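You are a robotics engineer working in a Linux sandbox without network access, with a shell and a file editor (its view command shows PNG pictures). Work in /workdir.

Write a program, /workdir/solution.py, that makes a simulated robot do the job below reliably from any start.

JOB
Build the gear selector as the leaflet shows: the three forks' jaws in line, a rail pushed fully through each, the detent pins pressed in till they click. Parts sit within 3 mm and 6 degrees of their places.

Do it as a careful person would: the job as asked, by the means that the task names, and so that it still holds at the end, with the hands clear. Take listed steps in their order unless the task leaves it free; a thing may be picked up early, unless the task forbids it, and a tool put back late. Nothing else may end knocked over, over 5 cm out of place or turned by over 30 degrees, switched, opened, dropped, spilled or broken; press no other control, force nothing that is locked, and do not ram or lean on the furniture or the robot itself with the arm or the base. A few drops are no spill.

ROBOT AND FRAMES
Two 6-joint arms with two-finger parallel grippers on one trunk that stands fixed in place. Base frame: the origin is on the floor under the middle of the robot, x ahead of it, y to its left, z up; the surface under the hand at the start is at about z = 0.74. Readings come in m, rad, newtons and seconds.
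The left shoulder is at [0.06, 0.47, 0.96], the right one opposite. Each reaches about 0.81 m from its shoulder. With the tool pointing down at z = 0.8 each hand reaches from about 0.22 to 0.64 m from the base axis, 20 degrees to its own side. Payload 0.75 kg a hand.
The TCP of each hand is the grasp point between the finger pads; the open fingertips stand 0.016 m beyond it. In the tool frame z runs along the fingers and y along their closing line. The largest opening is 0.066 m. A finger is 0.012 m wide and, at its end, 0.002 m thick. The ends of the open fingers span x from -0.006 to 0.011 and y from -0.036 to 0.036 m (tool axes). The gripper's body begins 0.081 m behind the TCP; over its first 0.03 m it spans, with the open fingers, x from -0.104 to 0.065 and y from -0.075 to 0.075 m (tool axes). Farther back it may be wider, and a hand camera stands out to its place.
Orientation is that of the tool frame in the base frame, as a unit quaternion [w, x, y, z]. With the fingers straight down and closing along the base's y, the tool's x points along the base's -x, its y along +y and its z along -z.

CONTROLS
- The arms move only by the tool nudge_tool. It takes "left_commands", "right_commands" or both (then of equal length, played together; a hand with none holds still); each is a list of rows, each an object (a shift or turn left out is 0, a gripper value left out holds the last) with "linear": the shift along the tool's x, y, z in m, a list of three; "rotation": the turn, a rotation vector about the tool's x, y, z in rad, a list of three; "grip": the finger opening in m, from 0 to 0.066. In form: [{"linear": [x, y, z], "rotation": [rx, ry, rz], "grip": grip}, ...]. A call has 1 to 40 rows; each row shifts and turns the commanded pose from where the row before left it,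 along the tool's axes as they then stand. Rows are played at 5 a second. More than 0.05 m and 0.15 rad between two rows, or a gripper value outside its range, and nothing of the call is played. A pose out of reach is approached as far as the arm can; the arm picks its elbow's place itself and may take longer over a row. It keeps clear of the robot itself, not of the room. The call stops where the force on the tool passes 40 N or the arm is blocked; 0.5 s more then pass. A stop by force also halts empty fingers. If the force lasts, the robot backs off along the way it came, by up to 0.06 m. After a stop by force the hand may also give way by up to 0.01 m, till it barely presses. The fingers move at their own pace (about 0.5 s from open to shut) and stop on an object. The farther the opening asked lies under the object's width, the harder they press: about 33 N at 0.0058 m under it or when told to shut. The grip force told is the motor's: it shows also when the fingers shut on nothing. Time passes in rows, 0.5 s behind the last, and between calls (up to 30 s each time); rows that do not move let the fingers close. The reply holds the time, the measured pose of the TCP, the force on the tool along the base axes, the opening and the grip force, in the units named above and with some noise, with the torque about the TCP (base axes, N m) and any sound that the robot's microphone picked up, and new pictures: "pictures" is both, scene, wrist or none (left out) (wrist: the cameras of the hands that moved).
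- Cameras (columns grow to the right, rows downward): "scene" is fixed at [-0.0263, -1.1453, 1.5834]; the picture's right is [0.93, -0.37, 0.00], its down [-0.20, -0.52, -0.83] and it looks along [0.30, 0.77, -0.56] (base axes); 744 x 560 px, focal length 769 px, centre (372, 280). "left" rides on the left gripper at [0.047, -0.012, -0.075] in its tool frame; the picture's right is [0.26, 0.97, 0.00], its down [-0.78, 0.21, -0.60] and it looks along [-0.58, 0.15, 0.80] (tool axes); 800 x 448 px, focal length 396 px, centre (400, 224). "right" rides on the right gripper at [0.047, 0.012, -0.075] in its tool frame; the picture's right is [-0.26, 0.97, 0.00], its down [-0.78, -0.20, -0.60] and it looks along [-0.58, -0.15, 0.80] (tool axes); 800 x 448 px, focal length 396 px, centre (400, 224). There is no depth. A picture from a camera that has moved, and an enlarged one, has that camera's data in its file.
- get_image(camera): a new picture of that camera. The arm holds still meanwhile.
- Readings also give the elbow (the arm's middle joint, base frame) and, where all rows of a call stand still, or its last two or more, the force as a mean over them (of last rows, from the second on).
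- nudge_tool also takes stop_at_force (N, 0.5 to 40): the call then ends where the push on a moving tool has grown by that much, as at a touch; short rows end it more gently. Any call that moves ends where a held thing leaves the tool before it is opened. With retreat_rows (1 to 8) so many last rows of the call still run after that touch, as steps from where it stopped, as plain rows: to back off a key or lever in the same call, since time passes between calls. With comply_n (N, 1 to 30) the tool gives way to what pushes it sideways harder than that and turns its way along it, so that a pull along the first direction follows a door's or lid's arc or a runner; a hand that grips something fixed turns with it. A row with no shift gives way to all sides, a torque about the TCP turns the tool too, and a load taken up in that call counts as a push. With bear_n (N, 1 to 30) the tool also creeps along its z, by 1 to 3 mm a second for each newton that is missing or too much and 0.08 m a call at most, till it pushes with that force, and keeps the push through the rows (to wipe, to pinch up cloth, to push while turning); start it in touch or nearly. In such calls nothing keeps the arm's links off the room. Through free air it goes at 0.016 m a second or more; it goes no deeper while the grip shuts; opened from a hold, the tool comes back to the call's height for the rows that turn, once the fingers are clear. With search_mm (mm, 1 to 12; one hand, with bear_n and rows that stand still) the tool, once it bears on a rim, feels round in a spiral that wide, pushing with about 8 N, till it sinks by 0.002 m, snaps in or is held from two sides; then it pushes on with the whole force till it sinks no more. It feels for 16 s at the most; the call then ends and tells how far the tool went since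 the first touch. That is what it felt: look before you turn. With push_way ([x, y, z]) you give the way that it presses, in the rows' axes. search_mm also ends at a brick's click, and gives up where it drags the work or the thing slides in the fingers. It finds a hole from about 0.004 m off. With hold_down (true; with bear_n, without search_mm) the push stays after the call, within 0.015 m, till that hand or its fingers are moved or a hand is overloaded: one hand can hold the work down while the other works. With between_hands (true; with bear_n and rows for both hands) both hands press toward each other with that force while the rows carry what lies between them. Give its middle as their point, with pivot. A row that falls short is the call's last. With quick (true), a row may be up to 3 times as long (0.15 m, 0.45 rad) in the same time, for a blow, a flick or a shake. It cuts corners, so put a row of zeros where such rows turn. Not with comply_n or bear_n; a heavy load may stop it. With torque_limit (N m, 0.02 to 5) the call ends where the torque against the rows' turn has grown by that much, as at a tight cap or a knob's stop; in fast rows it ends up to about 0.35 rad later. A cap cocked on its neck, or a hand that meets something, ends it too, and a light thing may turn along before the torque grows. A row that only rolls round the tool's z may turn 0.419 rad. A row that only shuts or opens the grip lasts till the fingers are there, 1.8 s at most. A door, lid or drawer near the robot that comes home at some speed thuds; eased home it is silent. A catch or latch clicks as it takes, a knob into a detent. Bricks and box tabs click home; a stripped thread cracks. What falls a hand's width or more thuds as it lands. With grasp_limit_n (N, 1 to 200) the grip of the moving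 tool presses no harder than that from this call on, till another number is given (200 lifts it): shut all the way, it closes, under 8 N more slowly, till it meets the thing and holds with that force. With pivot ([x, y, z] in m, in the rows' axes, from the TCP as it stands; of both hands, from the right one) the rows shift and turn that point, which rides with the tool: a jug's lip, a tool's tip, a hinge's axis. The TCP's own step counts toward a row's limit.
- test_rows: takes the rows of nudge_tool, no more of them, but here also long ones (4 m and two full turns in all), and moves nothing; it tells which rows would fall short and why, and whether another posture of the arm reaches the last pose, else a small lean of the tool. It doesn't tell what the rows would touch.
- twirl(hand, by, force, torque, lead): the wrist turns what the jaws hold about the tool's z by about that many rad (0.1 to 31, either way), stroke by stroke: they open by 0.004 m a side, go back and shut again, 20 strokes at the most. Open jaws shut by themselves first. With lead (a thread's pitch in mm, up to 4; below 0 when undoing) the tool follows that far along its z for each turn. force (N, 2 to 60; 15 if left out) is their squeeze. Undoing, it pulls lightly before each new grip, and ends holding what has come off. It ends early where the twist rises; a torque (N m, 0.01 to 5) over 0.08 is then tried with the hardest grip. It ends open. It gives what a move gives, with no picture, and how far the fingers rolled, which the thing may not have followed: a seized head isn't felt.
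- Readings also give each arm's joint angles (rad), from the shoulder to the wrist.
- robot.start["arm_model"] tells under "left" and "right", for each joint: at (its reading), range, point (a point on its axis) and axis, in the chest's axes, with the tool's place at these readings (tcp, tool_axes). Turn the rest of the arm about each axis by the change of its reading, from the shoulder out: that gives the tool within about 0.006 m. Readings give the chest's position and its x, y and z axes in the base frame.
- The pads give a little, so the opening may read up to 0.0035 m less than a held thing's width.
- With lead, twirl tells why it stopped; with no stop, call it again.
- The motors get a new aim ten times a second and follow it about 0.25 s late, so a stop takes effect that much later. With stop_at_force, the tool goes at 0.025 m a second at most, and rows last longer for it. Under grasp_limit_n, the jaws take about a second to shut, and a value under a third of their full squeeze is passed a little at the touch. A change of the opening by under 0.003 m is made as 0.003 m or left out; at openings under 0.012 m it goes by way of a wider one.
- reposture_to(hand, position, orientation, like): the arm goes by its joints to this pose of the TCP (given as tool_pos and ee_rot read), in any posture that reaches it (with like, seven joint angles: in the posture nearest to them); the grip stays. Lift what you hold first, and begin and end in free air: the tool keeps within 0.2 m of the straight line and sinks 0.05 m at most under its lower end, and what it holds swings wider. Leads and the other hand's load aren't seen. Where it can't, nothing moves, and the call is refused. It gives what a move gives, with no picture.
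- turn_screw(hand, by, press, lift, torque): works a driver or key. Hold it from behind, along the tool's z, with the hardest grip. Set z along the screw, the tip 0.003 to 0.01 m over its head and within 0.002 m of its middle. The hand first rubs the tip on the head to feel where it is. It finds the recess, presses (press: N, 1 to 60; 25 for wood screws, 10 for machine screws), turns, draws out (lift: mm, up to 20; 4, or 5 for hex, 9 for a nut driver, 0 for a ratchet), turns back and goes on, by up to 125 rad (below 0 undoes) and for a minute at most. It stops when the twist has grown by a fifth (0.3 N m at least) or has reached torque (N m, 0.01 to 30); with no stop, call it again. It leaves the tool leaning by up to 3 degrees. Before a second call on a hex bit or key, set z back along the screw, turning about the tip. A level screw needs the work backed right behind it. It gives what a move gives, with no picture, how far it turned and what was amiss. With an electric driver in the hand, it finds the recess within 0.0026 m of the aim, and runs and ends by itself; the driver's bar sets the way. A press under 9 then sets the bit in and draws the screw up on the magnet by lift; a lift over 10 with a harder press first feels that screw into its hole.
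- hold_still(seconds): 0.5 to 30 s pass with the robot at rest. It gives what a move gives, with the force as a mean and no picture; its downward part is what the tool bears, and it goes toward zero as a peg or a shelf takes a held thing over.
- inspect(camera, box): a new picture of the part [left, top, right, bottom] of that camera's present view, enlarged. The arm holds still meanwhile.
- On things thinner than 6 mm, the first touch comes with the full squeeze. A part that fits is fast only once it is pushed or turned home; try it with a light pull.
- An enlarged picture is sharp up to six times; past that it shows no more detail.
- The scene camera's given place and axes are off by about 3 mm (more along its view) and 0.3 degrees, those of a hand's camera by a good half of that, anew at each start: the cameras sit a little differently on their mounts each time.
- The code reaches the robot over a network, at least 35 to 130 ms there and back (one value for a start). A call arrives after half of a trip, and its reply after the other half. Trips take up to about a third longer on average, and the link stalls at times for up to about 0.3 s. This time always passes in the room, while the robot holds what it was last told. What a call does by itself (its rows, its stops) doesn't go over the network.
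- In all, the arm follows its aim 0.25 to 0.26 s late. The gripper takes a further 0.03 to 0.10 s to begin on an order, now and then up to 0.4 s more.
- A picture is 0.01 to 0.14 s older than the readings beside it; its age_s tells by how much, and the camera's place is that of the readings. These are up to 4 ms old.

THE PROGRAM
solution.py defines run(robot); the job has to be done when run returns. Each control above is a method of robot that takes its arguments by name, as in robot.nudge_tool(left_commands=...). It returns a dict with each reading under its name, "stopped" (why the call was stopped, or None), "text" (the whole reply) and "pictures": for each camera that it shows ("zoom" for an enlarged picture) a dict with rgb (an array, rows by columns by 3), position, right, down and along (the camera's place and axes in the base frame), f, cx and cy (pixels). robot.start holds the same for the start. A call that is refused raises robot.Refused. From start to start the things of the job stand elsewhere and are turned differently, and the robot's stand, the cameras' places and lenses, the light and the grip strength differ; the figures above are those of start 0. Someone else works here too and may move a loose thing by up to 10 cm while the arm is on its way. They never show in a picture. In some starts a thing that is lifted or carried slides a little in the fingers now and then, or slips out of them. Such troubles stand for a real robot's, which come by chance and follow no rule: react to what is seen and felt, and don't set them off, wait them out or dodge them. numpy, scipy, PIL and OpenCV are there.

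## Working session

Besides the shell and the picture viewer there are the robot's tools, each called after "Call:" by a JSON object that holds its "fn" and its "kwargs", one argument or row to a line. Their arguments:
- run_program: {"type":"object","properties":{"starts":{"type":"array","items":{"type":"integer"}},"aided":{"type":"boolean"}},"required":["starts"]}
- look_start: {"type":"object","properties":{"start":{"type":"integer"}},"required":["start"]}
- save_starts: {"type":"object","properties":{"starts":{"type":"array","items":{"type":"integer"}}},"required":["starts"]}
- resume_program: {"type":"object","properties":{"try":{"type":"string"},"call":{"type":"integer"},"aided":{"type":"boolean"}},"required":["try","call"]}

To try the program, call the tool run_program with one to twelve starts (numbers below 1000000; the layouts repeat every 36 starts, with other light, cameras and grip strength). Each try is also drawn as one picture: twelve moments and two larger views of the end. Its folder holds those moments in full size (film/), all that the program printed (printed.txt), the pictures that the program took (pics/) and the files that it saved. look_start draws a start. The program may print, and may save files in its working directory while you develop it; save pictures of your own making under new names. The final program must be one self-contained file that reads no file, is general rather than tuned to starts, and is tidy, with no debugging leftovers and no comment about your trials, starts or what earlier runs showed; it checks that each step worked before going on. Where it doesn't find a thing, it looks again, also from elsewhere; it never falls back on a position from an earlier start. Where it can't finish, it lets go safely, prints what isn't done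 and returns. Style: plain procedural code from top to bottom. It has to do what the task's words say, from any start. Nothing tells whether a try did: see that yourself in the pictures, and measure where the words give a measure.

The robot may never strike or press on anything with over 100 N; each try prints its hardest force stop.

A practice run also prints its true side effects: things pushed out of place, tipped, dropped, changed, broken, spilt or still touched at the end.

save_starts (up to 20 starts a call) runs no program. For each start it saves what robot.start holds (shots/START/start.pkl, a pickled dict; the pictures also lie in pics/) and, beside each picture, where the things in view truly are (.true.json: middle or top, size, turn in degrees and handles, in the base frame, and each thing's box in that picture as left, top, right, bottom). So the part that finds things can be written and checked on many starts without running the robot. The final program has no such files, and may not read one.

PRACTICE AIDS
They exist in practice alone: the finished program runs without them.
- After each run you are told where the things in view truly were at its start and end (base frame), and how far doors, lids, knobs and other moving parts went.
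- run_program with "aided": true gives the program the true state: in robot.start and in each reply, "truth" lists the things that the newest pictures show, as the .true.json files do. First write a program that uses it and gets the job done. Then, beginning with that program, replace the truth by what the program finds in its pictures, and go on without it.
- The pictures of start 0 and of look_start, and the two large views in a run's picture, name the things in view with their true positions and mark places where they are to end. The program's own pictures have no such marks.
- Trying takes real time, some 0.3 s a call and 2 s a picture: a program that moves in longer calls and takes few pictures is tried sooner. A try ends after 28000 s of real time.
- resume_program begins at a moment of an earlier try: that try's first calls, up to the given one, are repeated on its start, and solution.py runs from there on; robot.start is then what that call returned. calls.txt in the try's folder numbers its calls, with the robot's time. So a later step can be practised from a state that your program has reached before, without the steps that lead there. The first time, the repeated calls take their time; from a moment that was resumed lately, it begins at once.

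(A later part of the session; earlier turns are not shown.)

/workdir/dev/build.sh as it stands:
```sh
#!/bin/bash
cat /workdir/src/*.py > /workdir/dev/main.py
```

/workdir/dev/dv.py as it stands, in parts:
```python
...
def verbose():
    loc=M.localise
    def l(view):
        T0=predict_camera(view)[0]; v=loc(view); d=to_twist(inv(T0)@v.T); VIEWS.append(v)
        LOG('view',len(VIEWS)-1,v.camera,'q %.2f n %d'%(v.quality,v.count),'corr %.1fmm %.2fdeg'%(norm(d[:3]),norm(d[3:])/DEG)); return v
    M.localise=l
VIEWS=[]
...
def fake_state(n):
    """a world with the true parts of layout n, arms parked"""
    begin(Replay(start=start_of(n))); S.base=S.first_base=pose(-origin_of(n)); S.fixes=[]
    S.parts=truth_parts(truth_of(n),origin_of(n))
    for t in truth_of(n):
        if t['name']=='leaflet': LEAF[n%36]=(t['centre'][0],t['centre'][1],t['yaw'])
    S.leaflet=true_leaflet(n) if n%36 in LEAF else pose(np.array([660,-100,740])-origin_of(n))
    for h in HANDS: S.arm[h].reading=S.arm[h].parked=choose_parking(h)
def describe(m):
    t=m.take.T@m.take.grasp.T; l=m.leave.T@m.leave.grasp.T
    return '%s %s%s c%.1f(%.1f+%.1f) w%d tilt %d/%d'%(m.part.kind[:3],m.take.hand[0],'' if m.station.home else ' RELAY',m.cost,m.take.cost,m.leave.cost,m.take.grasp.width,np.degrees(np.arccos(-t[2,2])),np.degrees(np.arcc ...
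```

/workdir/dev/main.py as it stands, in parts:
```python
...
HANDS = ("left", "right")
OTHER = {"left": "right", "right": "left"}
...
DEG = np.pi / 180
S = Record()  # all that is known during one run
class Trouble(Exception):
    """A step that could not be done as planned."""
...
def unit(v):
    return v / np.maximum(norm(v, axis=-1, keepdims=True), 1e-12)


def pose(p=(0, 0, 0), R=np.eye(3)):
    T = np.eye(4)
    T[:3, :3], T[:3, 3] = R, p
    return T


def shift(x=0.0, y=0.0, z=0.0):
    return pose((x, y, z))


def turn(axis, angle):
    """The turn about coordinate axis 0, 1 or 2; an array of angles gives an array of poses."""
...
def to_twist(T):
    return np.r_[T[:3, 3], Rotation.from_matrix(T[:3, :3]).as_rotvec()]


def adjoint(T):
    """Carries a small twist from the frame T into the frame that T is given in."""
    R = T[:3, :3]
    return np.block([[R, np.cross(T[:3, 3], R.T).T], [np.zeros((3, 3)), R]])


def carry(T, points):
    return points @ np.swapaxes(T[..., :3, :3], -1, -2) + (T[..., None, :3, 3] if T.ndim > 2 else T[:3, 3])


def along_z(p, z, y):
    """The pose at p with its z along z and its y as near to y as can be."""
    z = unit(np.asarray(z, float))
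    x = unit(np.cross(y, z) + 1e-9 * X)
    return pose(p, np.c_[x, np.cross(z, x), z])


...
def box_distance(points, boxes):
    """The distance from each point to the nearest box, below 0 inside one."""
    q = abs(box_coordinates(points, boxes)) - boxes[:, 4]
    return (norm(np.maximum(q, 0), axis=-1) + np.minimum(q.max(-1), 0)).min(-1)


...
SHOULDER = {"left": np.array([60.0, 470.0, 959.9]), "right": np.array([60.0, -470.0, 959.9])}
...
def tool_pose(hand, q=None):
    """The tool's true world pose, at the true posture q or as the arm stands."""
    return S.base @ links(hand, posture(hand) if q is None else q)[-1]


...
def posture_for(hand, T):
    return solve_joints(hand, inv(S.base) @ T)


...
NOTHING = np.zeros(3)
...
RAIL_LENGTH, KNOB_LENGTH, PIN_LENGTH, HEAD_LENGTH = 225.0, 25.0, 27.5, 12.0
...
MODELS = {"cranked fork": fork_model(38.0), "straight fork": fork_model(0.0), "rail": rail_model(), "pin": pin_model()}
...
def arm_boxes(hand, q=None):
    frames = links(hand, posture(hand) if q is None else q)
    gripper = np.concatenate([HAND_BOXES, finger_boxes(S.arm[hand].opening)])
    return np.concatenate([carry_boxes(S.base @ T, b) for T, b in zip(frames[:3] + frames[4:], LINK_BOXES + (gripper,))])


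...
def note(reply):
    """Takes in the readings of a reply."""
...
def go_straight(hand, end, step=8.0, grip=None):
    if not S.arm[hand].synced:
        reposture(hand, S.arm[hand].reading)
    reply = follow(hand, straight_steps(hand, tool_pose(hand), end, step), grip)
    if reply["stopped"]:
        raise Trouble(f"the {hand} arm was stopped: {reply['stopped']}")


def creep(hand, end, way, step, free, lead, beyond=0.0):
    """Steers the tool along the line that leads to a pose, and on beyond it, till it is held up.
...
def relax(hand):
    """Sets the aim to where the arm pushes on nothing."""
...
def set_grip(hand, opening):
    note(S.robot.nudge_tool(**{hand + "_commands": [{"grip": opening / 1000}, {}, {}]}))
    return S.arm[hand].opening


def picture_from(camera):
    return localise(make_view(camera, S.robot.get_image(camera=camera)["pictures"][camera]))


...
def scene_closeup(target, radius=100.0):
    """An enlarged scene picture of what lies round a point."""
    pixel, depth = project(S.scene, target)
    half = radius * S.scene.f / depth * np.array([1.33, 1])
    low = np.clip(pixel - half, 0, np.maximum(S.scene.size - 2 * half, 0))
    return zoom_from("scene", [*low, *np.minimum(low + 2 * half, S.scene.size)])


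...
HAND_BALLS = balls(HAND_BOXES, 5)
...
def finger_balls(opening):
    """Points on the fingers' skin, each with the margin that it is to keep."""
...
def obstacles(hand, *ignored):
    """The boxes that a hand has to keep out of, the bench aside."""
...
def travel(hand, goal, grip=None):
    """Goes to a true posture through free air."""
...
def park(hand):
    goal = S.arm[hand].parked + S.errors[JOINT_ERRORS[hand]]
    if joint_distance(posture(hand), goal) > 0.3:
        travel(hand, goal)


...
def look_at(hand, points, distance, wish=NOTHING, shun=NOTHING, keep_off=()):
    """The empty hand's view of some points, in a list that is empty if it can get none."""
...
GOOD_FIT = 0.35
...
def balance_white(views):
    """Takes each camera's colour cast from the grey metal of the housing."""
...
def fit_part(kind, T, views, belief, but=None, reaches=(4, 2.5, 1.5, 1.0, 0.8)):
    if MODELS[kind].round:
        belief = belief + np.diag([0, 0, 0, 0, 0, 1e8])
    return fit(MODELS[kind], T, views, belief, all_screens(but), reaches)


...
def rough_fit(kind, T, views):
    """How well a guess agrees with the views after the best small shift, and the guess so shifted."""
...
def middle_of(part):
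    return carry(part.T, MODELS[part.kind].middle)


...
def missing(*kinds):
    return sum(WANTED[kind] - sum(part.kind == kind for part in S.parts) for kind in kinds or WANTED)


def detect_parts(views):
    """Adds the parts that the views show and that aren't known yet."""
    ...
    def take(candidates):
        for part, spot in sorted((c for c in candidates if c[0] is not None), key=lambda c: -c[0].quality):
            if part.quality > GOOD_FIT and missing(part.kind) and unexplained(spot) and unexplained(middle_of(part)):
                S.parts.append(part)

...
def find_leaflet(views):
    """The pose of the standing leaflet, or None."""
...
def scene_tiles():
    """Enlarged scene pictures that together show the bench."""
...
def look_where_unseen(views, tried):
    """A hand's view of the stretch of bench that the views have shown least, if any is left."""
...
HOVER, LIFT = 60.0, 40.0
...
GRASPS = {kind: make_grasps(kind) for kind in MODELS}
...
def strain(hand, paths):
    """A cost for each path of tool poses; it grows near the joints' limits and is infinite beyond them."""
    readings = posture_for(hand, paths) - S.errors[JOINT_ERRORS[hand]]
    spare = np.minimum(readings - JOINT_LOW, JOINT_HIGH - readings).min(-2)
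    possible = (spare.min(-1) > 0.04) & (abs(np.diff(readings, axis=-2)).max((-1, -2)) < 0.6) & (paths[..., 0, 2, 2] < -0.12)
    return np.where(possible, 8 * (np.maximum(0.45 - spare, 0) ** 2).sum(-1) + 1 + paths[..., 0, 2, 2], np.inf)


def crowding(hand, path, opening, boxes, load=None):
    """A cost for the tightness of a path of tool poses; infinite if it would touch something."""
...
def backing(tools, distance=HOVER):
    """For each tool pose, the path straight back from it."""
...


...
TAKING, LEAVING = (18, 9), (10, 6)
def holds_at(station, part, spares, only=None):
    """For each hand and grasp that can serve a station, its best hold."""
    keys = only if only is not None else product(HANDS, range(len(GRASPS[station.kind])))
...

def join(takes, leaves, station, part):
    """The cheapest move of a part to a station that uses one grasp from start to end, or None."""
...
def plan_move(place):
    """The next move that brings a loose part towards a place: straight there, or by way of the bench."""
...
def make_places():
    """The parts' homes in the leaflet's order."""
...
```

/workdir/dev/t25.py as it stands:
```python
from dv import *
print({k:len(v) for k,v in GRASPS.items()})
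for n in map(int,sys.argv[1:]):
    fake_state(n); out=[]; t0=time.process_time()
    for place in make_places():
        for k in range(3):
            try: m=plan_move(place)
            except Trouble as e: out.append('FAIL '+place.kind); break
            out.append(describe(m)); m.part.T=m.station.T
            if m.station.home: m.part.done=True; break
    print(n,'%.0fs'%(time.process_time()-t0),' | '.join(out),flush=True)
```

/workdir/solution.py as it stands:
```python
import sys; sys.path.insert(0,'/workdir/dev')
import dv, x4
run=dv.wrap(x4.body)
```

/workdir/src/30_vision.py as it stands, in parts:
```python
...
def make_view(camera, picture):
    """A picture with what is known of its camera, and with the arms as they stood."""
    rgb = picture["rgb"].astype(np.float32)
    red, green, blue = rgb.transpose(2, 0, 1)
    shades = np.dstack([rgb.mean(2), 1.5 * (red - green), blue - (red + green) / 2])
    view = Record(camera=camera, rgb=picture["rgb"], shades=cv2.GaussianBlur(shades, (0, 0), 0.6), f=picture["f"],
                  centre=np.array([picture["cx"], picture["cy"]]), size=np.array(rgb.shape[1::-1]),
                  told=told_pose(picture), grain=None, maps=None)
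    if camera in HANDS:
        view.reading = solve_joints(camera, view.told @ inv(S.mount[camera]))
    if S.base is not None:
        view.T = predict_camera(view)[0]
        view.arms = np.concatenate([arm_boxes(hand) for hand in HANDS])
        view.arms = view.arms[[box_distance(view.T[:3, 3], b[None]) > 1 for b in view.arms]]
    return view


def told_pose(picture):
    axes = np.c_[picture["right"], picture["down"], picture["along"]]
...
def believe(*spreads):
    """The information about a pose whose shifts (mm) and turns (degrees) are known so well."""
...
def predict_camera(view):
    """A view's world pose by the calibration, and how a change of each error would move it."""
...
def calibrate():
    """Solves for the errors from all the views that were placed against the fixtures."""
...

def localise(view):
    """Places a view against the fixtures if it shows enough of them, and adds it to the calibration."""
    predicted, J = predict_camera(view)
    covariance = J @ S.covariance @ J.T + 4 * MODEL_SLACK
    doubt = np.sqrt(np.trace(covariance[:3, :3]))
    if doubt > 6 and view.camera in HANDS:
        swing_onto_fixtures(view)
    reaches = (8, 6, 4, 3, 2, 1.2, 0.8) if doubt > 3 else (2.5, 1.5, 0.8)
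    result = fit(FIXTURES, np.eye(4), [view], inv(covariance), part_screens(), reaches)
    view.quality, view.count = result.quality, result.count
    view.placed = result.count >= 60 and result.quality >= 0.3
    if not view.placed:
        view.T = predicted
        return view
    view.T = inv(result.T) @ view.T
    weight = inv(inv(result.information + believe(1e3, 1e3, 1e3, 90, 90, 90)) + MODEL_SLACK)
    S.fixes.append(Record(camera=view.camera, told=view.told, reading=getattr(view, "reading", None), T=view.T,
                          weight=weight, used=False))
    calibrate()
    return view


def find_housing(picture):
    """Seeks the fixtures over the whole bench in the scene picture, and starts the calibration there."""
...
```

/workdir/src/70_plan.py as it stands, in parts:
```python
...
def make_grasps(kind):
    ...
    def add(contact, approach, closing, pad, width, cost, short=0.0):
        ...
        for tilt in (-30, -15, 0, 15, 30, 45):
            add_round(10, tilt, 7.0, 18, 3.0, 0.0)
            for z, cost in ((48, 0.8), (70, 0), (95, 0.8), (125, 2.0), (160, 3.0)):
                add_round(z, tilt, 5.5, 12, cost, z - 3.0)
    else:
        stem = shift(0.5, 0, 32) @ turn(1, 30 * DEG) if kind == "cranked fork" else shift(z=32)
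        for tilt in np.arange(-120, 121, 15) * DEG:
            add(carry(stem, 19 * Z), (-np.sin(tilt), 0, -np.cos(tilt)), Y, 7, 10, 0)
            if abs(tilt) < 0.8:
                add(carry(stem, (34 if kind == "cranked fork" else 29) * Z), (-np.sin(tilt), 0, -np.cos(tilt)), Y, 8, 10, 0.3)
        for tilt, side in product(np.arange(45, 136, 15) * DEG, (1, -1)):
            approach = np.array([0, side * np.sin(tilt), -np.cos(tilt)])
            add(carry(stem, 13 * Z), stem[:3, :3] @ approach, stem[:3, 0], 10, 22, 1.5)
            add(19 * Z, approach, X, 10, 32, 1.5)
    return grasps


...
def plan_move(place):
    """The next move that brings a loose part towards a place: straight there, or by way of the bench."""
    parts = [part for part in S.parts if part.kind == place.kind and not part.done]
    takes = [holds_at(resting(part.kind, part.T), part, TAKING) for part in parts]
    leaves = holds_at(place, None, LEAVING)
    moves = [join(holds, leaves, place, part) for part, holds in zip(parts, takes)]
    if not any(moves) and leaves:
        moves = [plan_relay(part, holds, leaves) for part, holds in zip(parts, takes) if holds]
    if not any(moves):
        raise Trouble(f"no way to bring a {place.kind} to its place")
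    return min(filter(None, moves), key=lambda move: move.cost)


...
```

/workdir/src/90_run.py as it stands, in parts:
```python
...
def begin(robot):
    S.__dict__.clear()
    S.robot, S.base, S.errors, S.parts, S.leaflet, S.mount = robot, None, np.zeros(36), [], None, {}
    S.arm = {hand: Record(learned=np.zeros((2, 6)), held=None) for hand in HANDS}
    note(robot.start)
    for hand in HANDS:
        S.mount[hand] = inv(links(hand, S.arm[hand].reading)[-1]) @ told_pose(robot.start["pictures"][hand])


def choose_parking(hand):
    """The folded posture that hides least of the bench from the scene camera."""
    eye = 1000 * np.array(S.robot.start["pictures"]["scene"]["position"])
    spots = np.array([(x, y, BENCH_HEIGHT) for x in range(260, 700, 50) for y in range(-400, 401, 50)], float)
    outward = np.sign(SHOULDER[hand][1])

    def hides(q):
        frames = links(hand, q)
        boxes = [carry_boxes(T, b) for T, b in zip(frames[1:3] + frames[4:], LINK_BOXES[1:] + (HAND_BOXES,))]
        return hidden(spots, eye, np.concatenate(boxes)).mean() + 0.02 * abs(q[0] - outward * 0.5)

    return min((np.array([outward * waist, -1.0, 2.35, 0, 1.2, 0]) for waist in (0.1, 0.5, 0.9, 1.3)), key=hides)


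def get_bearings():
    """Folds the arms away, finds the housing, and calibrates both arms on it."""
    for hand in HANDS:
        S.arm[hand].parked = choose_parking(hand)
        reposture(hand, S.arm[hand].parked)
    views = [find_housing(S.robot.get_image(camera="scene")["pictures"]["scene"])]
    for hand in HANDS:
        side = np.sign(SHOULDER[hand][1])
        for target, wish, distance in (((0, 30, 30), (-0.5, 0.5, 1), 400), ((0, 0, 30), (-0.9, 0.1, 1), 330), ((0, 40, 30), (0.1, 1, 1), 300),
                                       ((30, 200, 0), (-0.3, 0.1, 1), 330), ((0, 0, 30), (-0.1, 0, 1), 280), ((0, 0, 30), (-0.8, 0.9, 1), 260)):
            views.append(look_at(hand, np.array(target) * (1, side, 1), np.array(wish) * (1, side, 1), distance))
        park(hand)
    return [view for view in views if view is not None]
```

```bash
cd /workdir; cat > dev/t27.py <<'EOF'
from dv import *
fake_state(0); P=make_places()
S.parts=[Record(kind=P[0].kind,T=P[0].T,done=True)]
for pl in P[1:3]:
  for k,g in enumerate(GRASPS[pl.kind]):
    if g.width!=10 or g.T[1,1]<0: continue
    T=pl.T@g.T; boxes=obstacles('right'); out=[]
    for o in (10,16):
        fb=finger_balls(o); d=box_distance(carry(T,fb[:,:3]),boxes)-fb[:,3]; out+=[round(d.min(),1),fb[d.argmin(),:3].round()]
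    d=box_distance(carry(T,HAND_BALLS[:,:3]),boxes)-HAND_BALLS[:,3]
    if d.min()>-5: print(k,T[:3,3].round(),T[:3,2].round(1),out,d.min().round(1),strain('right',backing(T[None])).round(1))
  S.parts.append(Record(kind=pl.kind,T=pl.T,done=True)); print()
EOF
cd dev; python t27.py
```

```text
1 [ -7. -20.  74.] [ 1.  0. -0.] [np.float64(-3.9), array([ 23.,  31., -36.]), np.float64(-4.2), array([ 23.,  34., -36.])] -0.1 [inf]
3 [ -6. -20.  76.] [ 1.   0.  -0.3] [np.float64(1.0), array([-28.,  35., -46.]), np.float64(-0.2), array([-24.,  34., -36.])] 19.1 [1.1]
5 [ -5. -20.  77.] [ 0.9  0.  -0.5] [np.float64(-2.5), array([-28.,  35., -46.]), np.float64(-5.5), array([-28.,  38., -46.])] 16.4 [0.5]
7 [ -3. -20.  78.] [ 0.7  0.  -0.7] [np.float64(-3.0), array([-12.,  35., -58.]), np.float64(-6.0), array([-12.,  38., -58.])] 3.5 [0.3]
9 [ -4. -20.  89.] [ 0.7  0.  -0.7] [np.float64(-2.5), array([  1.,  35., -46.]), np.float64(-5.5), array([  1.,  38., -46.])] 11.0 [0.3]
11 [ -1. -20.  79.] [ 0.5  0.  -0.9] [np.float64(-3.0), array([  1.,  35., -58.]), np.float64(-5.6), array([  1.,  38., -58.])] 1.6 [0.1]
13 [ -1. -20.  89.] [ 0.5  0.  -0.9] [np.float64(-2.5), array([ 16.,  35., -46.]), np.float64(-4.5), array([ 16.,  38., -46.])] 11.8 [0.1]
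15 [  1. -20.  79.] [ 0.3  0.  -1. ] [np.float64(-2.8), array([ 26.,  35., -58.]), np.float64(-3.4), array([ 26.,  38., -58.])] 9.2 [0.]
17 [  1. -20.  90.] [ 0.3  0.  -1. ] [np.float64(-1.9), array([ 30.,  35., -46.]), np.float64(-2.2), array([ 30.,  38., -46.])] 20.1 [0.]
19 [  3. -20.  78.] [ 0.  0. -1.] [np.float64(-2.5), array([-28.,  35., -46.]), np.float64(-5.5), array([-28.,  38., -46.])] 18.2 [0.]
21 [  3. -20.  89.] [ 0.  0. -1.] [np.float64(1.6), array([-28.,  35., -46.]), np.float64(-1.0), array([-24.,  34., -36.])] 28.1 [0.]
23 [  5. -20.  77.] [-0.3  0.  -1. ] [np.float64(-3.0), array([-12.,  35., -58.]), np.float64(-4.9), array([-14.,  38., -46.])] 7.6 [0.1]
25 [  5. -20.  88.] [-0.3  0.  -1. ] [np.float64(-2.5), array([-14.,  35., -46.]), np.float64(-4.6), array([-14.,  38., -46.])] 18.6 [0.1]
27 [  6. -20.  76.] [-0.5  0.  -0.9] [np.float64(-3.0), array([  1.,  35., -58.]), np.float64(-6.0), array([  1.,  38., -58.])] 2.1 [inf]
29 [  7. -20.  86.] [-0.5  0.  -0.9] [np.float64(-2.5), array([  1.,  35., -46.]), np.float64(-4.0), array([  1.,  38., -46.])] 11.2 [inf]
31 [  7. -20.  74.] [-0.7  0.  -0.7] [np.float64(-3.0), array([ 14.,  35., -58.]), np.float64(-4.2), array([ 14.,  38., -58.])] 5.5 [inf]
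33 [  8. -20.  85.] [-0.7  0.  -0.7] [np.float64(-2.5), array([ 16.,  35., -46.]), np.float64(-4.6), array([ 16.,  38., -46.])] 11.3 [inf]
35 [  8. -20.  72.] [-0.9  0.  -0.5] [np.float64(-2.5), array([ 30.,  35., -46.]), np.float64(-5.5), array([ 30.,  38., -46.])] 16.3 [inf]
37 [  8. -20.  70.] [-1.   0.  -0.3] [np.float64(2.2), array([ 30.,  35., -46.]), np.float64(-0.0), array([ 23.,  34., -36.])] 24.8 [inf]
39 [  7. -20.  68.] [-1.  0. -0.] [np.float64(7.7), array([-28., -11., -46.]), np.float64(6.7), array([ 19.,  30., -27.])] 15.3 [inf]

0 [ 35. -62.  71.] [-1.  0. -0.] [np.float64(1.4), array([ 19.,  27., -27.]), np.float64(-1.2), array([ 17.,  25., -18.])] 25.2 [inf]
1 [ 34. -62.  73.] [-1.   0.  -0.3] [np.float64(5.4), array([ 17.,  22., -18.]), np.float64(4.3), array([ 17.,  25., -18.])] 40.8 [inf]
3 [ 33. -62.  75.] [-0.9  0.  -0.5] [np.float64(10.7), array([-24., -31., -36.]), np.float64(8.6), array([-20., -30., -27.])] 44.4 [inf]
5 [ 31. -62.  76.] [-0.7  0.  -0.7] [np.float64(1.4), array([-28., -35., -46.]), np.float64(-1.2), array([-24., -34., -36.])] 28.9 [inf]
7 [ 24. -62.  89.] [-0.7  0.  -0.7] [np.float64(2.1), array([-24., -31., -36.]), np.float64(-0.5), array([-24., -34., -36.])] 27.4 [inf]
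9 [ 29. -62.  76.] [-0.5  0.  -0.9] [np.float64(-2.3), array([-28., -35., -46.]), np.float64(-2.9), array([-28., -38., -46.])] 15.6 [inf]
11 [ 22. -62.  90.] [-0.5  0.  -0.9] [np.float64(1.8), array([-12., -31., -36.]), np.float64(-1.2), array([-12., -34., -36.])] 21.9 [3.6]
13 [ 27. -62.  76.] [-0.3  0.  -1. ] [np.float64(-2.1), array([  1., -35., -46.]), np.float64(-2.5), array([  1., -38., -46.])] 10.0 [0.2]
15 [ 20. -62.  90.] [-0.3  0.  -1. ] [np.float64(0.8), array([  1., -35., -46.]), np.float64(-1.2), array([ -1., -34., -36.])] 21.5 [0.1]
17 [ 25. -62.  75.] [ 0.  0. -1.] [np.float64(-1.5), array([ 16., -35., -46.]), np.float64(-1.8), array([ 16., -38., -46.])] 10.5 [0.]
19 [ 18. -62.  89.] [ 0.  0. -1.] [np.float64(1.8), array([ 11., -31., -36.]), np.float64(-1.2), array([ 11., -34., -36.])] 24.7 [0.]
21 [ 23. -62.  74.] [ 0.3 -0.  -1. ] [np.float64(-1.6), array([ 30., -35., -46.]), np.float64(-1.9), array([ 30., -38., -46.])] 14.5 [0.]
23 [ 16. -62.  88.] [ 0.3 -0.  -1. ] [np.float64(1.4), array([-28., -35., -46.]), np.float64(-1.2), array([ 23., -34., -36.])] 22.1 [0.]
25 [ 14. -62.  87.] [ 0.5 -0.  -0.9] [np.float64(-3.0), array([-25., -35., -58.]), np.float64(-6.0), array([-25., -38., -58.])] 7.5 [0.2]
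27 [ 13. -62.  85.] [ 0.7 -0.  -0.7] [np.float64(-3.0), array([-12., -35., -58.]), np.float64(-6.0), array([-12., -38., -58.])] -3.2 [0.3]
```

```bash
cd /workdir; python - <<'EOF'
p='/workdir/src/70_plan.py'; s=open(p).read()
s=s.replace("""            if abs(tilt) < 0.8:
                add(carry(stem, (34 if kind == "cranked fork" else 29) * Z), (-np.sin(tilt), 0, -np.cos(tilt)), Y, 8, 10, 0.3)
""","""        for tilt, x in product(np.arange(-45, 46, 15) * DEG, (4.5,) if kind == "cranked fork" else (33.5,)):
            add((x, 0, 102), (0, np.sin(tilt), -np.cos(tilt)), X, 7, 10.6, 0.5)
            add((x, 0, 102), (np.sin(tilt), 0, -np.cos(tilt)), Y, 7, 12, 0.5 + x / 15)
""").replace("""        raise Trouble(f"no way to bring a {place.kind} to its place")""","""        raise Trouble(f"no way to bring a {place.kind} to its place {[len(t) for t in takes]} {len(leaves)}")""")
open(p,'w').write(s)
EOF
sed -i "s/out.append('FAIL '+place.kind)/out.append('FAIL '+place.kind+str(e).split('place')[1])/" dev/t25.py
dev/build.sh; cd dev; export OMP_NUM_THREADS=1 OPENBLAS_NUM_THREADS=1; (timeout 500 python t25.py 0 1 > ../tmp/o1 2>&1 & timeout 500 python t25.py 21 29 > ../tmp/o2 2>&1; wait); cat ../tmp/o1 ../tmp/o2
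```

```text
{'cranked fork': 69, 'straight fork': 96, 'rail': 71, 'pin': 24}
0 30s cra l c2.5(0.4+1.6) w10 tilt 29/29 | str l c4.4(0.5+3.4) w10 tilt 45/45 | cra l RELAY c4.5(0.5+1.4) w10 tilt 29/29 | cra r c2.1(0.3+1.3) w10 tilt 14/14 | rai r c1.6(0.3+1.3) w12 tilt 14/14 | rai r c1.7(0.4+1.4) w12 tilt 21/14 | rai l RELAY c8.6(1.3+2.6) w18 tilt 29/29 | rai r c1.7(0.3+1.4) w12 tilt 14/14 | pin l c4.7(0.5+4.1) w18 tilt 45/45 | pin r c6.5(1.4+5.0) w18 tilt 54/54 | FAIL pin [0] 23
1 24s cra l c2.0(0.3+1.3) w10 tilt 0/0 | str l c2.7(0.8+1.3) w10 tilt 14/14 | cra l c2.5(0.3+1.4) w12 tilt 14/14 | rai r c1.9(0.3+1.6) w12 tilt 14/14 | rai r c2.8(0.6+1.4) w12 tilt 14/14 | rai r RELAY c7.3(1.1+1.4) w12 tilt 15/15 | rai r c1.8(0.4+1.4) w12 tilt 14/14 | pin l c6.2(1.0+5.2) w18 tilt 25/65 | FAIL pin [0, 0] 13 | FAIL pin [0, 0] 15
{'cranked fork': 69, 'straight fork': 96, 'rail': 71, 'pin': 24}
21 36s cra l c2.5(0.4+1.6) w10 tilt 29/29 | str r c2.0(0.3+1.3) w10 tilt 0/0 | cra r c3.4(1.2+1.4) w12 tilt 29/29 | rai r c1.7(0.3+1.4) w12 tilt 21/21 | rai r c2.7(0.3+1.6) w12 tilt 14/14 | rai r c2.9(0.5+1.6) w12 tilt 29/33 | pin l c6.1(0.7+5.4) w18 tilt 25/65 | pin r c11.7(7.4+4.4) w18 tilt 45/45 | FAIL pin [2] 20
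29 42s cra l c3.1(0.6+2.0) w10 tilt 45/45 | FAIL straight fork [0] 32 | cra l RELAY c5.0(0.9+1.6) w10 tilt 45/45 | cra r c2.0(0.3+1.3) w10 tilt 0/0 | rai r c1.7(0.3+1.4) w12 tilt 14/14 | rai r c2.5(0.3+1.3) w12 tilt 14/14 | rai r c2.5(0.4+1.4) w12 tilt 14/14 | pin r RELAY c7.2(0.3+1.7) w18 tilt 14/14 | pin l c5.2(0.8+4.5) w18 tilt 45/45 | pin r RELAY c7.7(0.9+1.7) w18 tilt 14/14 | pin l c5.0(0.8+4.2) w18 tilt 45/45 | FAIL pin [0] 22
```

```bash
cd /workdir; cat > src/80_steps.py <<'EOF'
# ------------------------------------------------------------------------------------------------- steps

KEY_POINT = {"cranked fork": NOTHING, "straight fork": NOTHING, "rail": RAIL_LENGTH * Z, "pin": PIN_LENGTH * Z}
LOG = lambda *a: None


def spread_over(part):
    edges = MODELS[part.kind].edges
    return carry(part.T, edges[np.linspace(0, len(edges) - 1, 14).astype(int), 0])


def offset(A, B):
    """How far apart two poses are, in mm and in degrees."""
    twist = to_twist(inv(A) @ B)
    return norm(twist[:3]), norm(twist[3:]) / DEG


def forget(part):
    S.parts = [p for p in S.parts if p is not part]
    S.last_seen = middle_of(part)


def confirm(part, views):
    """Fits a known part anew in fresh views; forgets it if the newest of them doesn't show it there."""
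    starts = [part.T] + [part.T @ shift(z=20) @ turn(1, np.pi)] * (part.kind == "pin")
    result = max((fit_part(part.kind, T, views, believe(3, 3, 3, 4, 4, 4), part) for T in starts), key=lambda r: r.quality)
    newest = fit_part(part.kind, result.T, views[-1:], believe(0.5, 0.5, 0.5, 0.5, 0.5, 0.5), part, (1.0, 0.8))
    LOG("confirm", part.kind, "q %.2f n %d newest %.2f n %d" % (result.quality, result.count, newest.quality, newest.count), to_twist(inv(part.T) @ result.T) * (1, 1, 1, 57, 57, 57))
    if result.quality < LEAST_FIT or (newest.count > 12 and newest.quality < LEAST_FIT):
        forget(part)
        raise Trouble(f"the {part.kind} isn't where it was")
    part.T = result.T


LEAST_FIT = 0.25


def approach(part, hold):
    """Looks at a part from near by, then brings the open fingers round it."""
    hand, grasp = hold.hand, hold.grasp.T
    park(OTHER[hand])
    part.T = hold.T
    views = look_at(hand, spread_over(part), 170 + np.ptp(spread_over(part), axis=0).max() / 2, shun=(hold.T @ grasp)[:3, 2])
    if views:
        confirm(part, views)
    for _ in range(2):
        distance, angle = offset(hold.T @ grasp, part.T @ grasp)
        if distance > 4 or angle > 8:
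            raise Trouble(f"the {part.kind} lies otherwise than planned")
        if len(views) < 2:
            travel(hand, posture_for(hand, part.T @ grasp @ shift(z=-HOVER)), hold.opening)
            views += [picture_from(hand)] * (2 - len(views))
            confirm(part, views)
    end = part.T @ grasp
    go_straight(hand, end @ shift(z=-36))
    if creep(hand, end, end[:3, 2], 4.0, 8, 4.0) > 2.5:
        raise Trouble(f"something is in the way to the {part.kind}")


def grip(part, hold):
    width = set_grip(hold.hand, 0)
    LOG("grip", part.kind, width, hold.grasp.width, to_twist(inv(part.T @ hold.grasp.T) @ tool_pose(hold.hand)) * (1, 1, 1, 57, 57, 57))
    if not -4.5 < width - hold.grasp.width < 1.5:
        raise Trouble(f"the fingers didn't close well on the {part.kind}")
    part.grasp, part.width = hold.grasp.T, width
    S.arm[hold.hand].held = part


def check_hold(hand):
    part = S.arm[hand].held
    if S.arm[hand].opening < 2:
        raise Trouble(f"the {part.kind} has slipped out of the fingers")


def measure_held(hand, keep_off):
    """Finds how the held part sits in the fingers, with as many views as that takes."""
    part = S.arm[hand].held
    kind, expected = part.kind, part.T
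    into_tool = adjoint(inv(part.grasp))
    belief = into_tool.T @ believe(4, 0.8, 4, 1.5, 8, 1.5) @ into_tool
    key = np.c_[np.eye(3), np.cross(KEY_POINT[kind], np.eye(3))]
    views = [picture_from(hand), scene_closeup(middle_of(part), 70 + norm(MODELS[kind].middle) / 2)]
    result = fit_part(kind, expected, views, belief, part)
    for looks in range(4):
        doubts, ways = np.linalg.eigh(key @ inv(belief + result.information) @ key.T)
        LOG("held", kind, "q %.2f n %d doubt %.2f" % (result.quality, result.count, np.sqrt(doubts[-1])), to_twist(inv(tool_pose(hand)) @ result.T @ part.grasp) * (1, 1, 1, 57, 57, 57))
        if looks == 3 or (looks and result.quality > GOOD_FIT and doubts[-1] < 0.3 ** 2):
            break
        views += look_at(OTHER[hand], spread_over(part), 170 + np.ptp(spread_over(part), axis=0).max() / 2,
                         shun=expected[:3, :3] @ ways[:, -1], keep_off=keep_off)
        result = fit_part(kind, expected, views, belief, part)
        if result.quality < GOOD_FIT:
            slid = [tool_pose(hand) @ shift(3 + x, 0, 9 + z) @ turn(1, a * DEG) @ shift(-3, 0, -9) @ inv(part.grasp)
                    for x, z, a in product((-8, 0, 8), (-8, 0, 8), range(-40, 41, 4))]
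            best = sorted((rough_fit(kind, T, views[1:]) for T in slid), key=lambda entry: -entry[0])[:4]
            result = max([result] + [fit_part(kind, T, views, belief, part) for _, _, T in best], key=lambda r: r.quality)
    if result.quality < LEAST_FIT:
        raise Trouble(f"can't see how the {kind} sits in the fingers")
    part.T, part.grasp = result.T, inv(result.T) @ tool_pose(hand)


def let_go(hand, opening):
    relax(hand)
    set_grip(hand, opening)
    S.arm[hand].held = None
    go_straight(hand, tool_pose(hand) @ shift(z=-HOVER))


def look_over(part, hand):
    """Finds where a part that was just let go has come to rest."""
    views = [scene_closeup(middle_of(part), 70 + norm(MODELS[part.kind].middle) / 2), picture_from(hand)]
    views += look_at(OTHER[hand], spread_over(part), 170 + np.ptp(spread_over(part), axis=0).max() / 2, shun=views[1].T[:3, 2])
    confirm(part, views)


ENTRY = {"cranked fork": 8.0, "straight fork": 8.0, "rail": RAIL_LENGTH - KNOB_LENGTH, "pin": PIN_LENGTH - HEAD_LENGTH}


def set_down(move):
    """Carries the held part to its station, feeds it in and lets it go."""
    part, hold, station = move.part, move.leave, move.station
    hand, way = hold.hand, station.way
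    short = hold.grasp.short if station.home else 0
    outside = pose((short - station.run) * way) @ hold.T
    travel(hand, posture_for(hand, outside @ part.grasp))
    check_hold(hand)
    keep_off = [arm_boxes(hand, q) for q in posture_for(hand, backing(hold.T @ part.grasp))[::2]]
    measure_held(hand, keep_off)
    end = hold.T @ part.grasp
    go_straight(hand, outside @ part.grasp)
    entry = ENTRY[part.kind] - short if station.home else 0
    creep(hand, pose(-(entry + 4) * way) @ end, way, 3.0, 0, 5.0)
    left = creep(hand, end, way, 6.0 if part.kind == "rail" else 2.0, entry + 3, 12.0 if part.kind == "rail" else 5.0, 0 if short else 3)
    LOG("left", left)
    if left > 3:
        raise Trouble(f"the {part.kind} doesn't go in")
    let_go(hand, hold.opening)
    look_over(part, hand)
    LOG("rests", to_twist(inv(hold.T) @ part.T) * (1, 1, 1, 57, 57, 57))


def make_move(move):
    part, hand = move.part, move.take.hand
    approach(part, move.take)
    grip(part, move.take)
    go_straight(hand, shift(z=LIFT) @ tool_pose(hand), 4.0)
    check_hold(hand)
    set_down(move)


def push_rail(part, place):
    """Takes a rail that is partly in by its knob and pushes it on till the knob meets the wall."""
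    knob = [(hand, k) for hand in HANDS for k, grasp in enumerate(GRASPS["rail"]) if grasp.short == 0]
    hold = min(holds_at(place, part, LEAVING, knob).values(), key=lambda hold: hold.cost)
    hand, end = hold.hand, hold.T @ hold.grasp.T
    part.T = along_z(part.T[:3, 3], part.T[:3, 2], hold.T[:3, 1])
    approach(part, Record(hand=hand, grasp=hold.grasp, T=part.T, opening=hold.grasp.width + TAKING[0]))
    grip(part, hold)
    out = (end[:3, 3] - tool_pose(hand)[:3, 3]) @ Y
    go_straight(hand, shift(y=-out) @ end, 2.0)
    left = creep(hand, end, Y, 5.0, np.inf, 16.0, 3)
    LOG("left", left)
    let_go(hand, hold.opening)
    part.T = hold.T
    look_over(part, hand)
    LOG("rests", to_twist(inv(hold.T) @ part.T) * (1, 1, 1, 57, 57, 57))


def press_pin(part, place):
    """Presses a pin that stands in its hole with the shut fingertips till it clicks."""
    leans = [(0, 0)] + list(product((10 * DEG, 20 * DEG), np.arange(8) * 45 * DEG))
    tools = np.array([pose(place.T[:3, 3]) @ turn(2, bearing) @ turn(1, np.pi + lean) @ turn(2, roll) @ shift(-3, 0, -16)
                      for (lean, bearing), roll in product(leans, np.arange(12) * 30 * DEG)])
    paths = np.array([shift(z=rise) for rise in (0, 10, 25, 45)]) @ tools[:, None]
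    options = sorted((cost + 20 * (1 + path[0, 2, 2]), hand, k) for hand in HANDS
                     for k, (cost, path) in enumerate(zip(strain(hand, paths), paths)) if cost < np.inf)
    for hand in HANDS:
        park(hand)
    _, hand, k = min((cost + crowding(hand, paths[k], 0, obstacles(hand, part)), hand, k) for cost, hand, k in options[:30])
    travel(hand, posture_for(hand, paths[k, -1]), 0)
    picture_from(hand)
    left = creep(hand, tools[k], -Z, 3.0, 10, 6.0, 2)
    LOG("touch", left)
    reply = note(S.robot.nudge_tool(**{hand + "_commands": [{}] * 15}, bear_n=28, push_way=list(-tools[k, 2, :3])))
    LOG(reply["text"], (tool_pose(hand) - tools[k])[:3, 3])
    S.arm[hand].synced = False
    note(S.robot.nudge_tool(**{hand + "_commands": [{"linear": list(0.012 * tools[k, 2, :3])}] * 6}))
    part.T = place.T
    look_over(part, hand)
    LOG("rests", to_twist(inv(place.T) @ part.T) * (1, 1, 1, 57, 57, 57))


EOF
python - <<'EOF'
p='/workdir/src/90_run.py'; s=open(p).read()
s=s.replace("S.leaflet, S.mount = robot, None, np.zeros(36), [], None, {}","S.leaflet, S.mount, S.white = robot, None, np.zeros(36), [], None, {}, {}")
s=s.replace("(0.1, 0.5, 0.9, 1.3)","(-1.2, -0.8, 0.1, 0.5, 0.9, 1.3)")
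a=s.index("    views = [find_housing")
s=s[:a]+'''    S.scene = find_housing(S.robot.get_image(camera="scene")["pictures"]["scene"])
    S.leaflet = find_leaflet([S.scene])
    views = [S.scene]
    for hand in HANDS:
        side = np.array([1, np.sign(SHOULDER[hand][1]), 1])
        for target, wish, distance in (((0, 30, 30), (-0.5, 0.5, 1), 400), ((0, 0, 30), (-0.9, 0.1, 1), 330), ((0, 40, 30), (0.1, 1, 1), 300),
                                       ((30, 200, 0), (-0.3, 0.1, 1), 330), ((0, 0, 30), (-0.1, 0, 1), 280), ((0, 0, 30), (-0.8, 0.9, 1), 280)):
            views += look_at(hand, side * target, distance, 2 * unit(side * wish))
        park(hand)
    S.fixes = []
    for view in views:
        view.T = predict_camera(view)[0]
        localise(view, keep=True)
    calibrate()
    balance_white(views)
    return views


def survey(views):
    """Looks over the bench, more and more closely, till all the parts are known."""
    views, tried = views + scene_tiles(), []
    detect_parts(views)
    while missing() and len(tried) < 16:
        more = look_where_unseen(views, tried) + look_where_unseen(views, tried)
        if not more:
            break
        views += more
        detect_parts(views)
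    for hand in HANDS:
        park(hand)
'''
open(p,'w').write(s)
p='/workdir/src/30_vision.py'; s=open(p).read()
s=s.replace("def localise(view):","def localise(view, keep=False):").replace("""                          weight=weight, used=False))
    calibrate()
""","""                          weight=weight, used=False))
    if not keep:
        calibrate()
""").replace("    return view\n\n\ndef find_housing","    return view\n\n\ndef find_housing")
open(p,'w').write(s)
p='/workdir/dev/dv.py'; s=open(p).read()
s=s.replace("""    def l(view):
        T0=predict_camera(view)[0]; v=loc(view);""","""    M.LOG=LOG; M.LOGSTEP=logstep
    def l(view,keep=False):
        T0=predict_camera(view)[0]; v=loc(view,keep);""").replace("LOG('view',len(VIEWS)-1,v.camera,","LOG('  view call',len(getattr(S.robot,'calls',[]))-1,v.camera,").replace("; VIEWS.append(v)","")
s+='''
def logstep(hand,end,way,asked,reply):
    d=tool_pose(hand)[:3,3]-end[:3,3]; left=-d@way; r=to_twist(tool_pose(hand)@inv(end))[3:]*1e3
    LOG('    step %d asked %.1f left %.1f side'%(len(S.robot.calls)-1,asked,left),(d+left*way).round(1),'rot',r.round(),'F',np.round(reply[hand+'_ft_force'],0),reply['stopped'] or '',sound(reply))
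def sound(reply):
    return ' '.join(l for l in reply['text'].split('\\n') if 'sound' in l.lower() or 'click' in l.lower() or 'thud' in l.lower())
def inventory():
    for p in S.parts: LOG('part',p.kind,middle_of(p).round(1),p.T[:3,2].round(2),'%.2f'%p.quality)
'''
open(p,'w').write(s)
EOF
cat > dev/x5.py <<'EOF'
from dv import *
import traceback
def body(robot):
    begin(robot); survey(get_bearings()); inventory()
    try:
        for place in make_places():
            for k in range(3):
                for h in HANDS: park(h)
                m=plan_move(place); LOG('MOVE',describe(m),len(robot.calls))
                try: make_move(m)
                except Trouble as e:
                    LOG('TROUBLE',e)
                    if 'otherwise' in str(e): continue
                    raise
                if m.station.home: break
            if place.kind=='rail': LOG('PUSH',len(robot.calls)); push_rail(m.part,place)
            if place.kind=='pin': LOG('PRESS',len(robot.calls)); press_pin(m.part,place)
            m.part.done=True
    except Trouble as e: print(e); LOG(traceback.format_exc())
EOF
sed -i 's/x4/x5/g' solution.py; dev/build.sh; cd dev; export OMP_NUM_THREADS=1 OPENBLAS_NUM_THREADS=1; (timeout 570 python t25.py 2 3 4 5 6 7 8 9 11 > ../tmp/o1 2>&1 & timeout 570 python t25.py 12 13 14 15 16 17 18 19 20 > ../tmp/o2 2>&1; wait); cat ../tmp/o1 ../tmp/o2 | python -c "
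import sys,re
for l in sys.stdin:
    print(re.sub(r'\(.*?\) w\d+ tilt \d+/\d+','',l.strip()))"
```

```text
{'cranked fork': 69, 'straight fork': 96, 'rail': 71, 'pin': 24}
2 21s cra l c2.4 | str r c2.0 | cra l RELAY c4.6 | cra r c2.1 | rai r c2.5 | rai r c3.0 | rai r c7.2 | pin l c5.3 | pin r c6.7 | pin r c6.4
3 25s cra l c2.4 | str r c2.4 | cra l RELAY c4.9 | cra r c2.1 | rai r c1.8 | rai r c2.5 | rai r c3.5 | pin l c6.0 | pin l c6.4 | pin l RELAY c10.4 | pin r c4.7
4 20s cra l c2.2 | str l c3.2 | cra l RELAY c4.2 | cra r c2.0 | rai r c1.8 | rai r c2.0 | FAIL rail [0] 35 | pin l c5.6 | pin l c6.4 | FAIL pin [0] 24
5 26s cra l c2.2 | str l c2.5 | cra l RELAY c4.3 | cra r c2.0 | rai r c1.7 | rai r c3.4 | rai r RELAY c7.8 | rai r c1.6 | pin l c6.1 | pin l c5.6 | pin r c6.9
6 30s cra l c2.1 | str l c5.0 | cra l RELAY c4.2 | cra r c2.1 | rai r c1.6 | rai r c2.5 | rai r c2.5 | pin l c4.7 | pin l c6.0 | pin r RELAY c7.5 | pin r c4.6
7 28s cra l c2.2 | str r c2.0 | cra l RELAY c4.2 | cra r c2.0 | rai r c2.5 | rai r c2.7 | rai r c3.2 | pin l c7.6 | pin l RELAY c9.4 | pin r c5.9 | FAIL pin [0] 24
8 33s cra l c2.5 | str r c3.6 | cra l RELAY c4.4 | cra r c2.0 | rai r c1.6 | rai r c2.5 | rai r c2.5 | pin l c4.8 | pin l c11.1 | pin r RELAY c7.8 | pin l c4.9
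9 23s cra l c2.1 | str l c2.2 | cra l RELAY c4.2 | cra r c2.1 | rai r c1.6 | rai r c2.5 | rai r c2.7 | FAIL pin [0, 0] 13 | FAIL pin [0, 0] 14 | FAIL pin [0, 0] 22
11 23s cra l c2.5 | str r c2.3 | cra l RELAY c4.4 | cra r c2.0 | rai r c2.4 | rai r c2.5 | rai r c2.7 | pin l c5.7 | pin l c5.7 | FAIL pin [0] 23
{'cranked fork': 69, 'straight fork': 96, 'rail': 71, 'pin': 24}
12 24s cra l c2.0 | str l c3.4 | cra l c3.0 | rai r c1.7 | rai r c2.6 | rai r c2.8 | pin l c6.0 | pin l c8.4 | pin l RELAY c14.6 | pin r c6.2
13 25s cra l c2.8 | str r c2.4 | cra r RELAY c6.4 | cra r c2.0 | rai r c2.2 | rai r c2.5 | rai r c2.7 | pin l c5.3 | pin l c4.6 | FAIL pin [0] 21
14 24s cra l c3.1 | str r c2.1 | cra l RELAY c5.0 | cra r c2.0 | rai r c2.5 | rai r c2.7 | rai r c5.6 | pin r c5.8 | pin l c10.1 | FAIL pin [1] 23
15 18s cra l c2.0 | str l c2.1 | cra l c3.0 | rai r c2.2 | rai r c2.6 | FAIL rail [0] 35 | pin l c4.6 | pin l c4.9 | FAIL pin [0] 18
16 24s cra l c2.5 | str l c4.8 | cra l RELAY c4.5 | cra r c2.0 | rai r c2.2 | rai r c2.4 | rai r c2.9 | pin l c4.9 | pin l c5.4 | pin r c5.5
17 24s cra l c2.4 | str l c3.8 | cra l RELAY c4.7 | cra r c2.1 | rai r c1.7 | rai r c2.5 | rai r c3.0 | pin r RELAY c9.2 | pin l c5.2 | FAIL pin [0, 0] 14 | FAIL pin [0, 0] 22
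18 29s cra l c2.3 | str r c2.3 | FAIL cranked fork [18] 23 | rai r c1.9 | rai r c2.5 | rai r c2.7 | FAIL pin [0, 0, 0] 22 | FAIL pin [0, 0, 0] 21 | FAIL pin [0, 0, 0] 22
19 41s cra l c2.5 | str l c4.4 | cra l RELAY c4.5 | cra r c2.0 | rai r c1.6 | rai r c2.5 | rai r c2.7 | pin l c5.7 | pin l c7.2 | pin l RELAY c6.6 | pin l c4.9
20 45s cra l c2.0 | str l c2.0 | cra l c2.2 | rai r c1.6 | rai r c2.5 | rai r c2.6 | FAIL pin [5, 0, 0] 13 | FAIL pin [5, 0, 0] 13 | pin r RELAY c9.9 | pin r c6.6
```

Call:
{"fn": "run_program", "kwargs": {
  "starts": [2,16]
}}

```text
start 2: the program ran to its end; ended at 711 s after 285 calls; force stops 0; side effects: sl rail0 is still touched; picture: runs/015_start2/film.png
truly, at the start (base frame, m): cranked fork middle [0.555, 0.175, 0.799], turned 0.0 degrees; straight fork middle [0.374, -0.104, 0.795], turned -35.0 degrees; cranked fork middle [0.615, 0.175, 0.799], turned 0.0 degrees; shift rail middle [0.558, -0.331, 0.762], turned -90.0 degrees; shift rail middle [0.554, -0.199, 0.747], turned -172.0 degrees; shift rail middle [0.642, -0.331, 0.762], turned -90.0 degrees; detent pin middle [0.34, 0.076, 0.749], turned 105.0 degrees; detent pin middle [0.317, 0.019, 0.749], turned 90.0 degrees; detent pin middle [0.413, 0.321, 0.749], turned -153.0 degrees
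truly, at the end (base frame, m): cranked fork middle [0.462, -0.038, 0.815], turned -90.0 degrees; straight fork middle [0.47, -0.08, 0.815], turned 90.0 degrees; cranked fork middle [0.477, -0.122, 0.815], turned 89.0 degrees; shift rail middle [0.509, -0.274, 0.782], turned -89.0 degrees; shift rail middle [0.554, -0.199, 0.747], turned -172.0 degrees; shift rail middle [0.642, -0.331, 0.762], turned -90.0 degrees; detent pin middle [0.34, 0.076, 0.749], turned 105.0 degrees; detent pin middle [0.317, 0.019, 0.749], turned 90.0 degrees; detent pin middle [0.413, 0.321, 0.749], turned -153.0 degrees; leaflet middle [0.811, 0.018, 0.873], turned -99.0 degrees
the rail doesn't go in

start 16: the program ran to its end; ended at 623 s after 299 calls; force stops 0; side effects: none; picture: runs/015_start16/film.png
truly, at the start (base frame, m): cranked fork middle [0.505, 0.125, 0.799], turned 0.0 degrees; straight fork middle [0.454, 0.253, 0.795], turned -4.0 degrees; cranked fork middle [0.565, 0.125, 0.799], turned 0.0 degrees; shift rail middle [0.366, -0.246, 0.756], turned 135.0 degrees; shift rail middle [0.591, -0.249, 0.757], turned 91.0 degrees; shift rail middle [0.68, -0.438, 0.747], turned -156.0 degrees; detent pin middle [0.585, 0.204, 0.749], turned -69.0 degrees; detent pin middle [0.297, 0.056, 0.749], turned -137.0 degrees; detent pin middle [0.564, -0.101, 0.749], turned 92.0 degrees
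truly, at the end (base frame, m): cranked fork middle [0.412, -0.088, 0.815], turned -90.0 degrees; straight fork middle [0.42, -0.13, 0.815], turned -90.0 degrees; cranked fork middle [0.428, -0.172, 0.815], turned 90.0 degrees; shift rail middle [0.366, -0.246, 0.756], turned 135.0 degrees; shift rail middle [0.458, -0.192, 0.78], turned -90.0 degrees; shift rail middle [0.68, -0.438, 0.747], turned -156.0 degrees; detent pin middle [0.585, 0.204, 0.749], turned -69.0 degrees; detent pin middle [0.297, 0.056, 0.749], turned -137.0 degrees; detent pin middle [0.564, -0.101, 0.749], turned 92.0 degrees
the rail lies otherwise than planned
```

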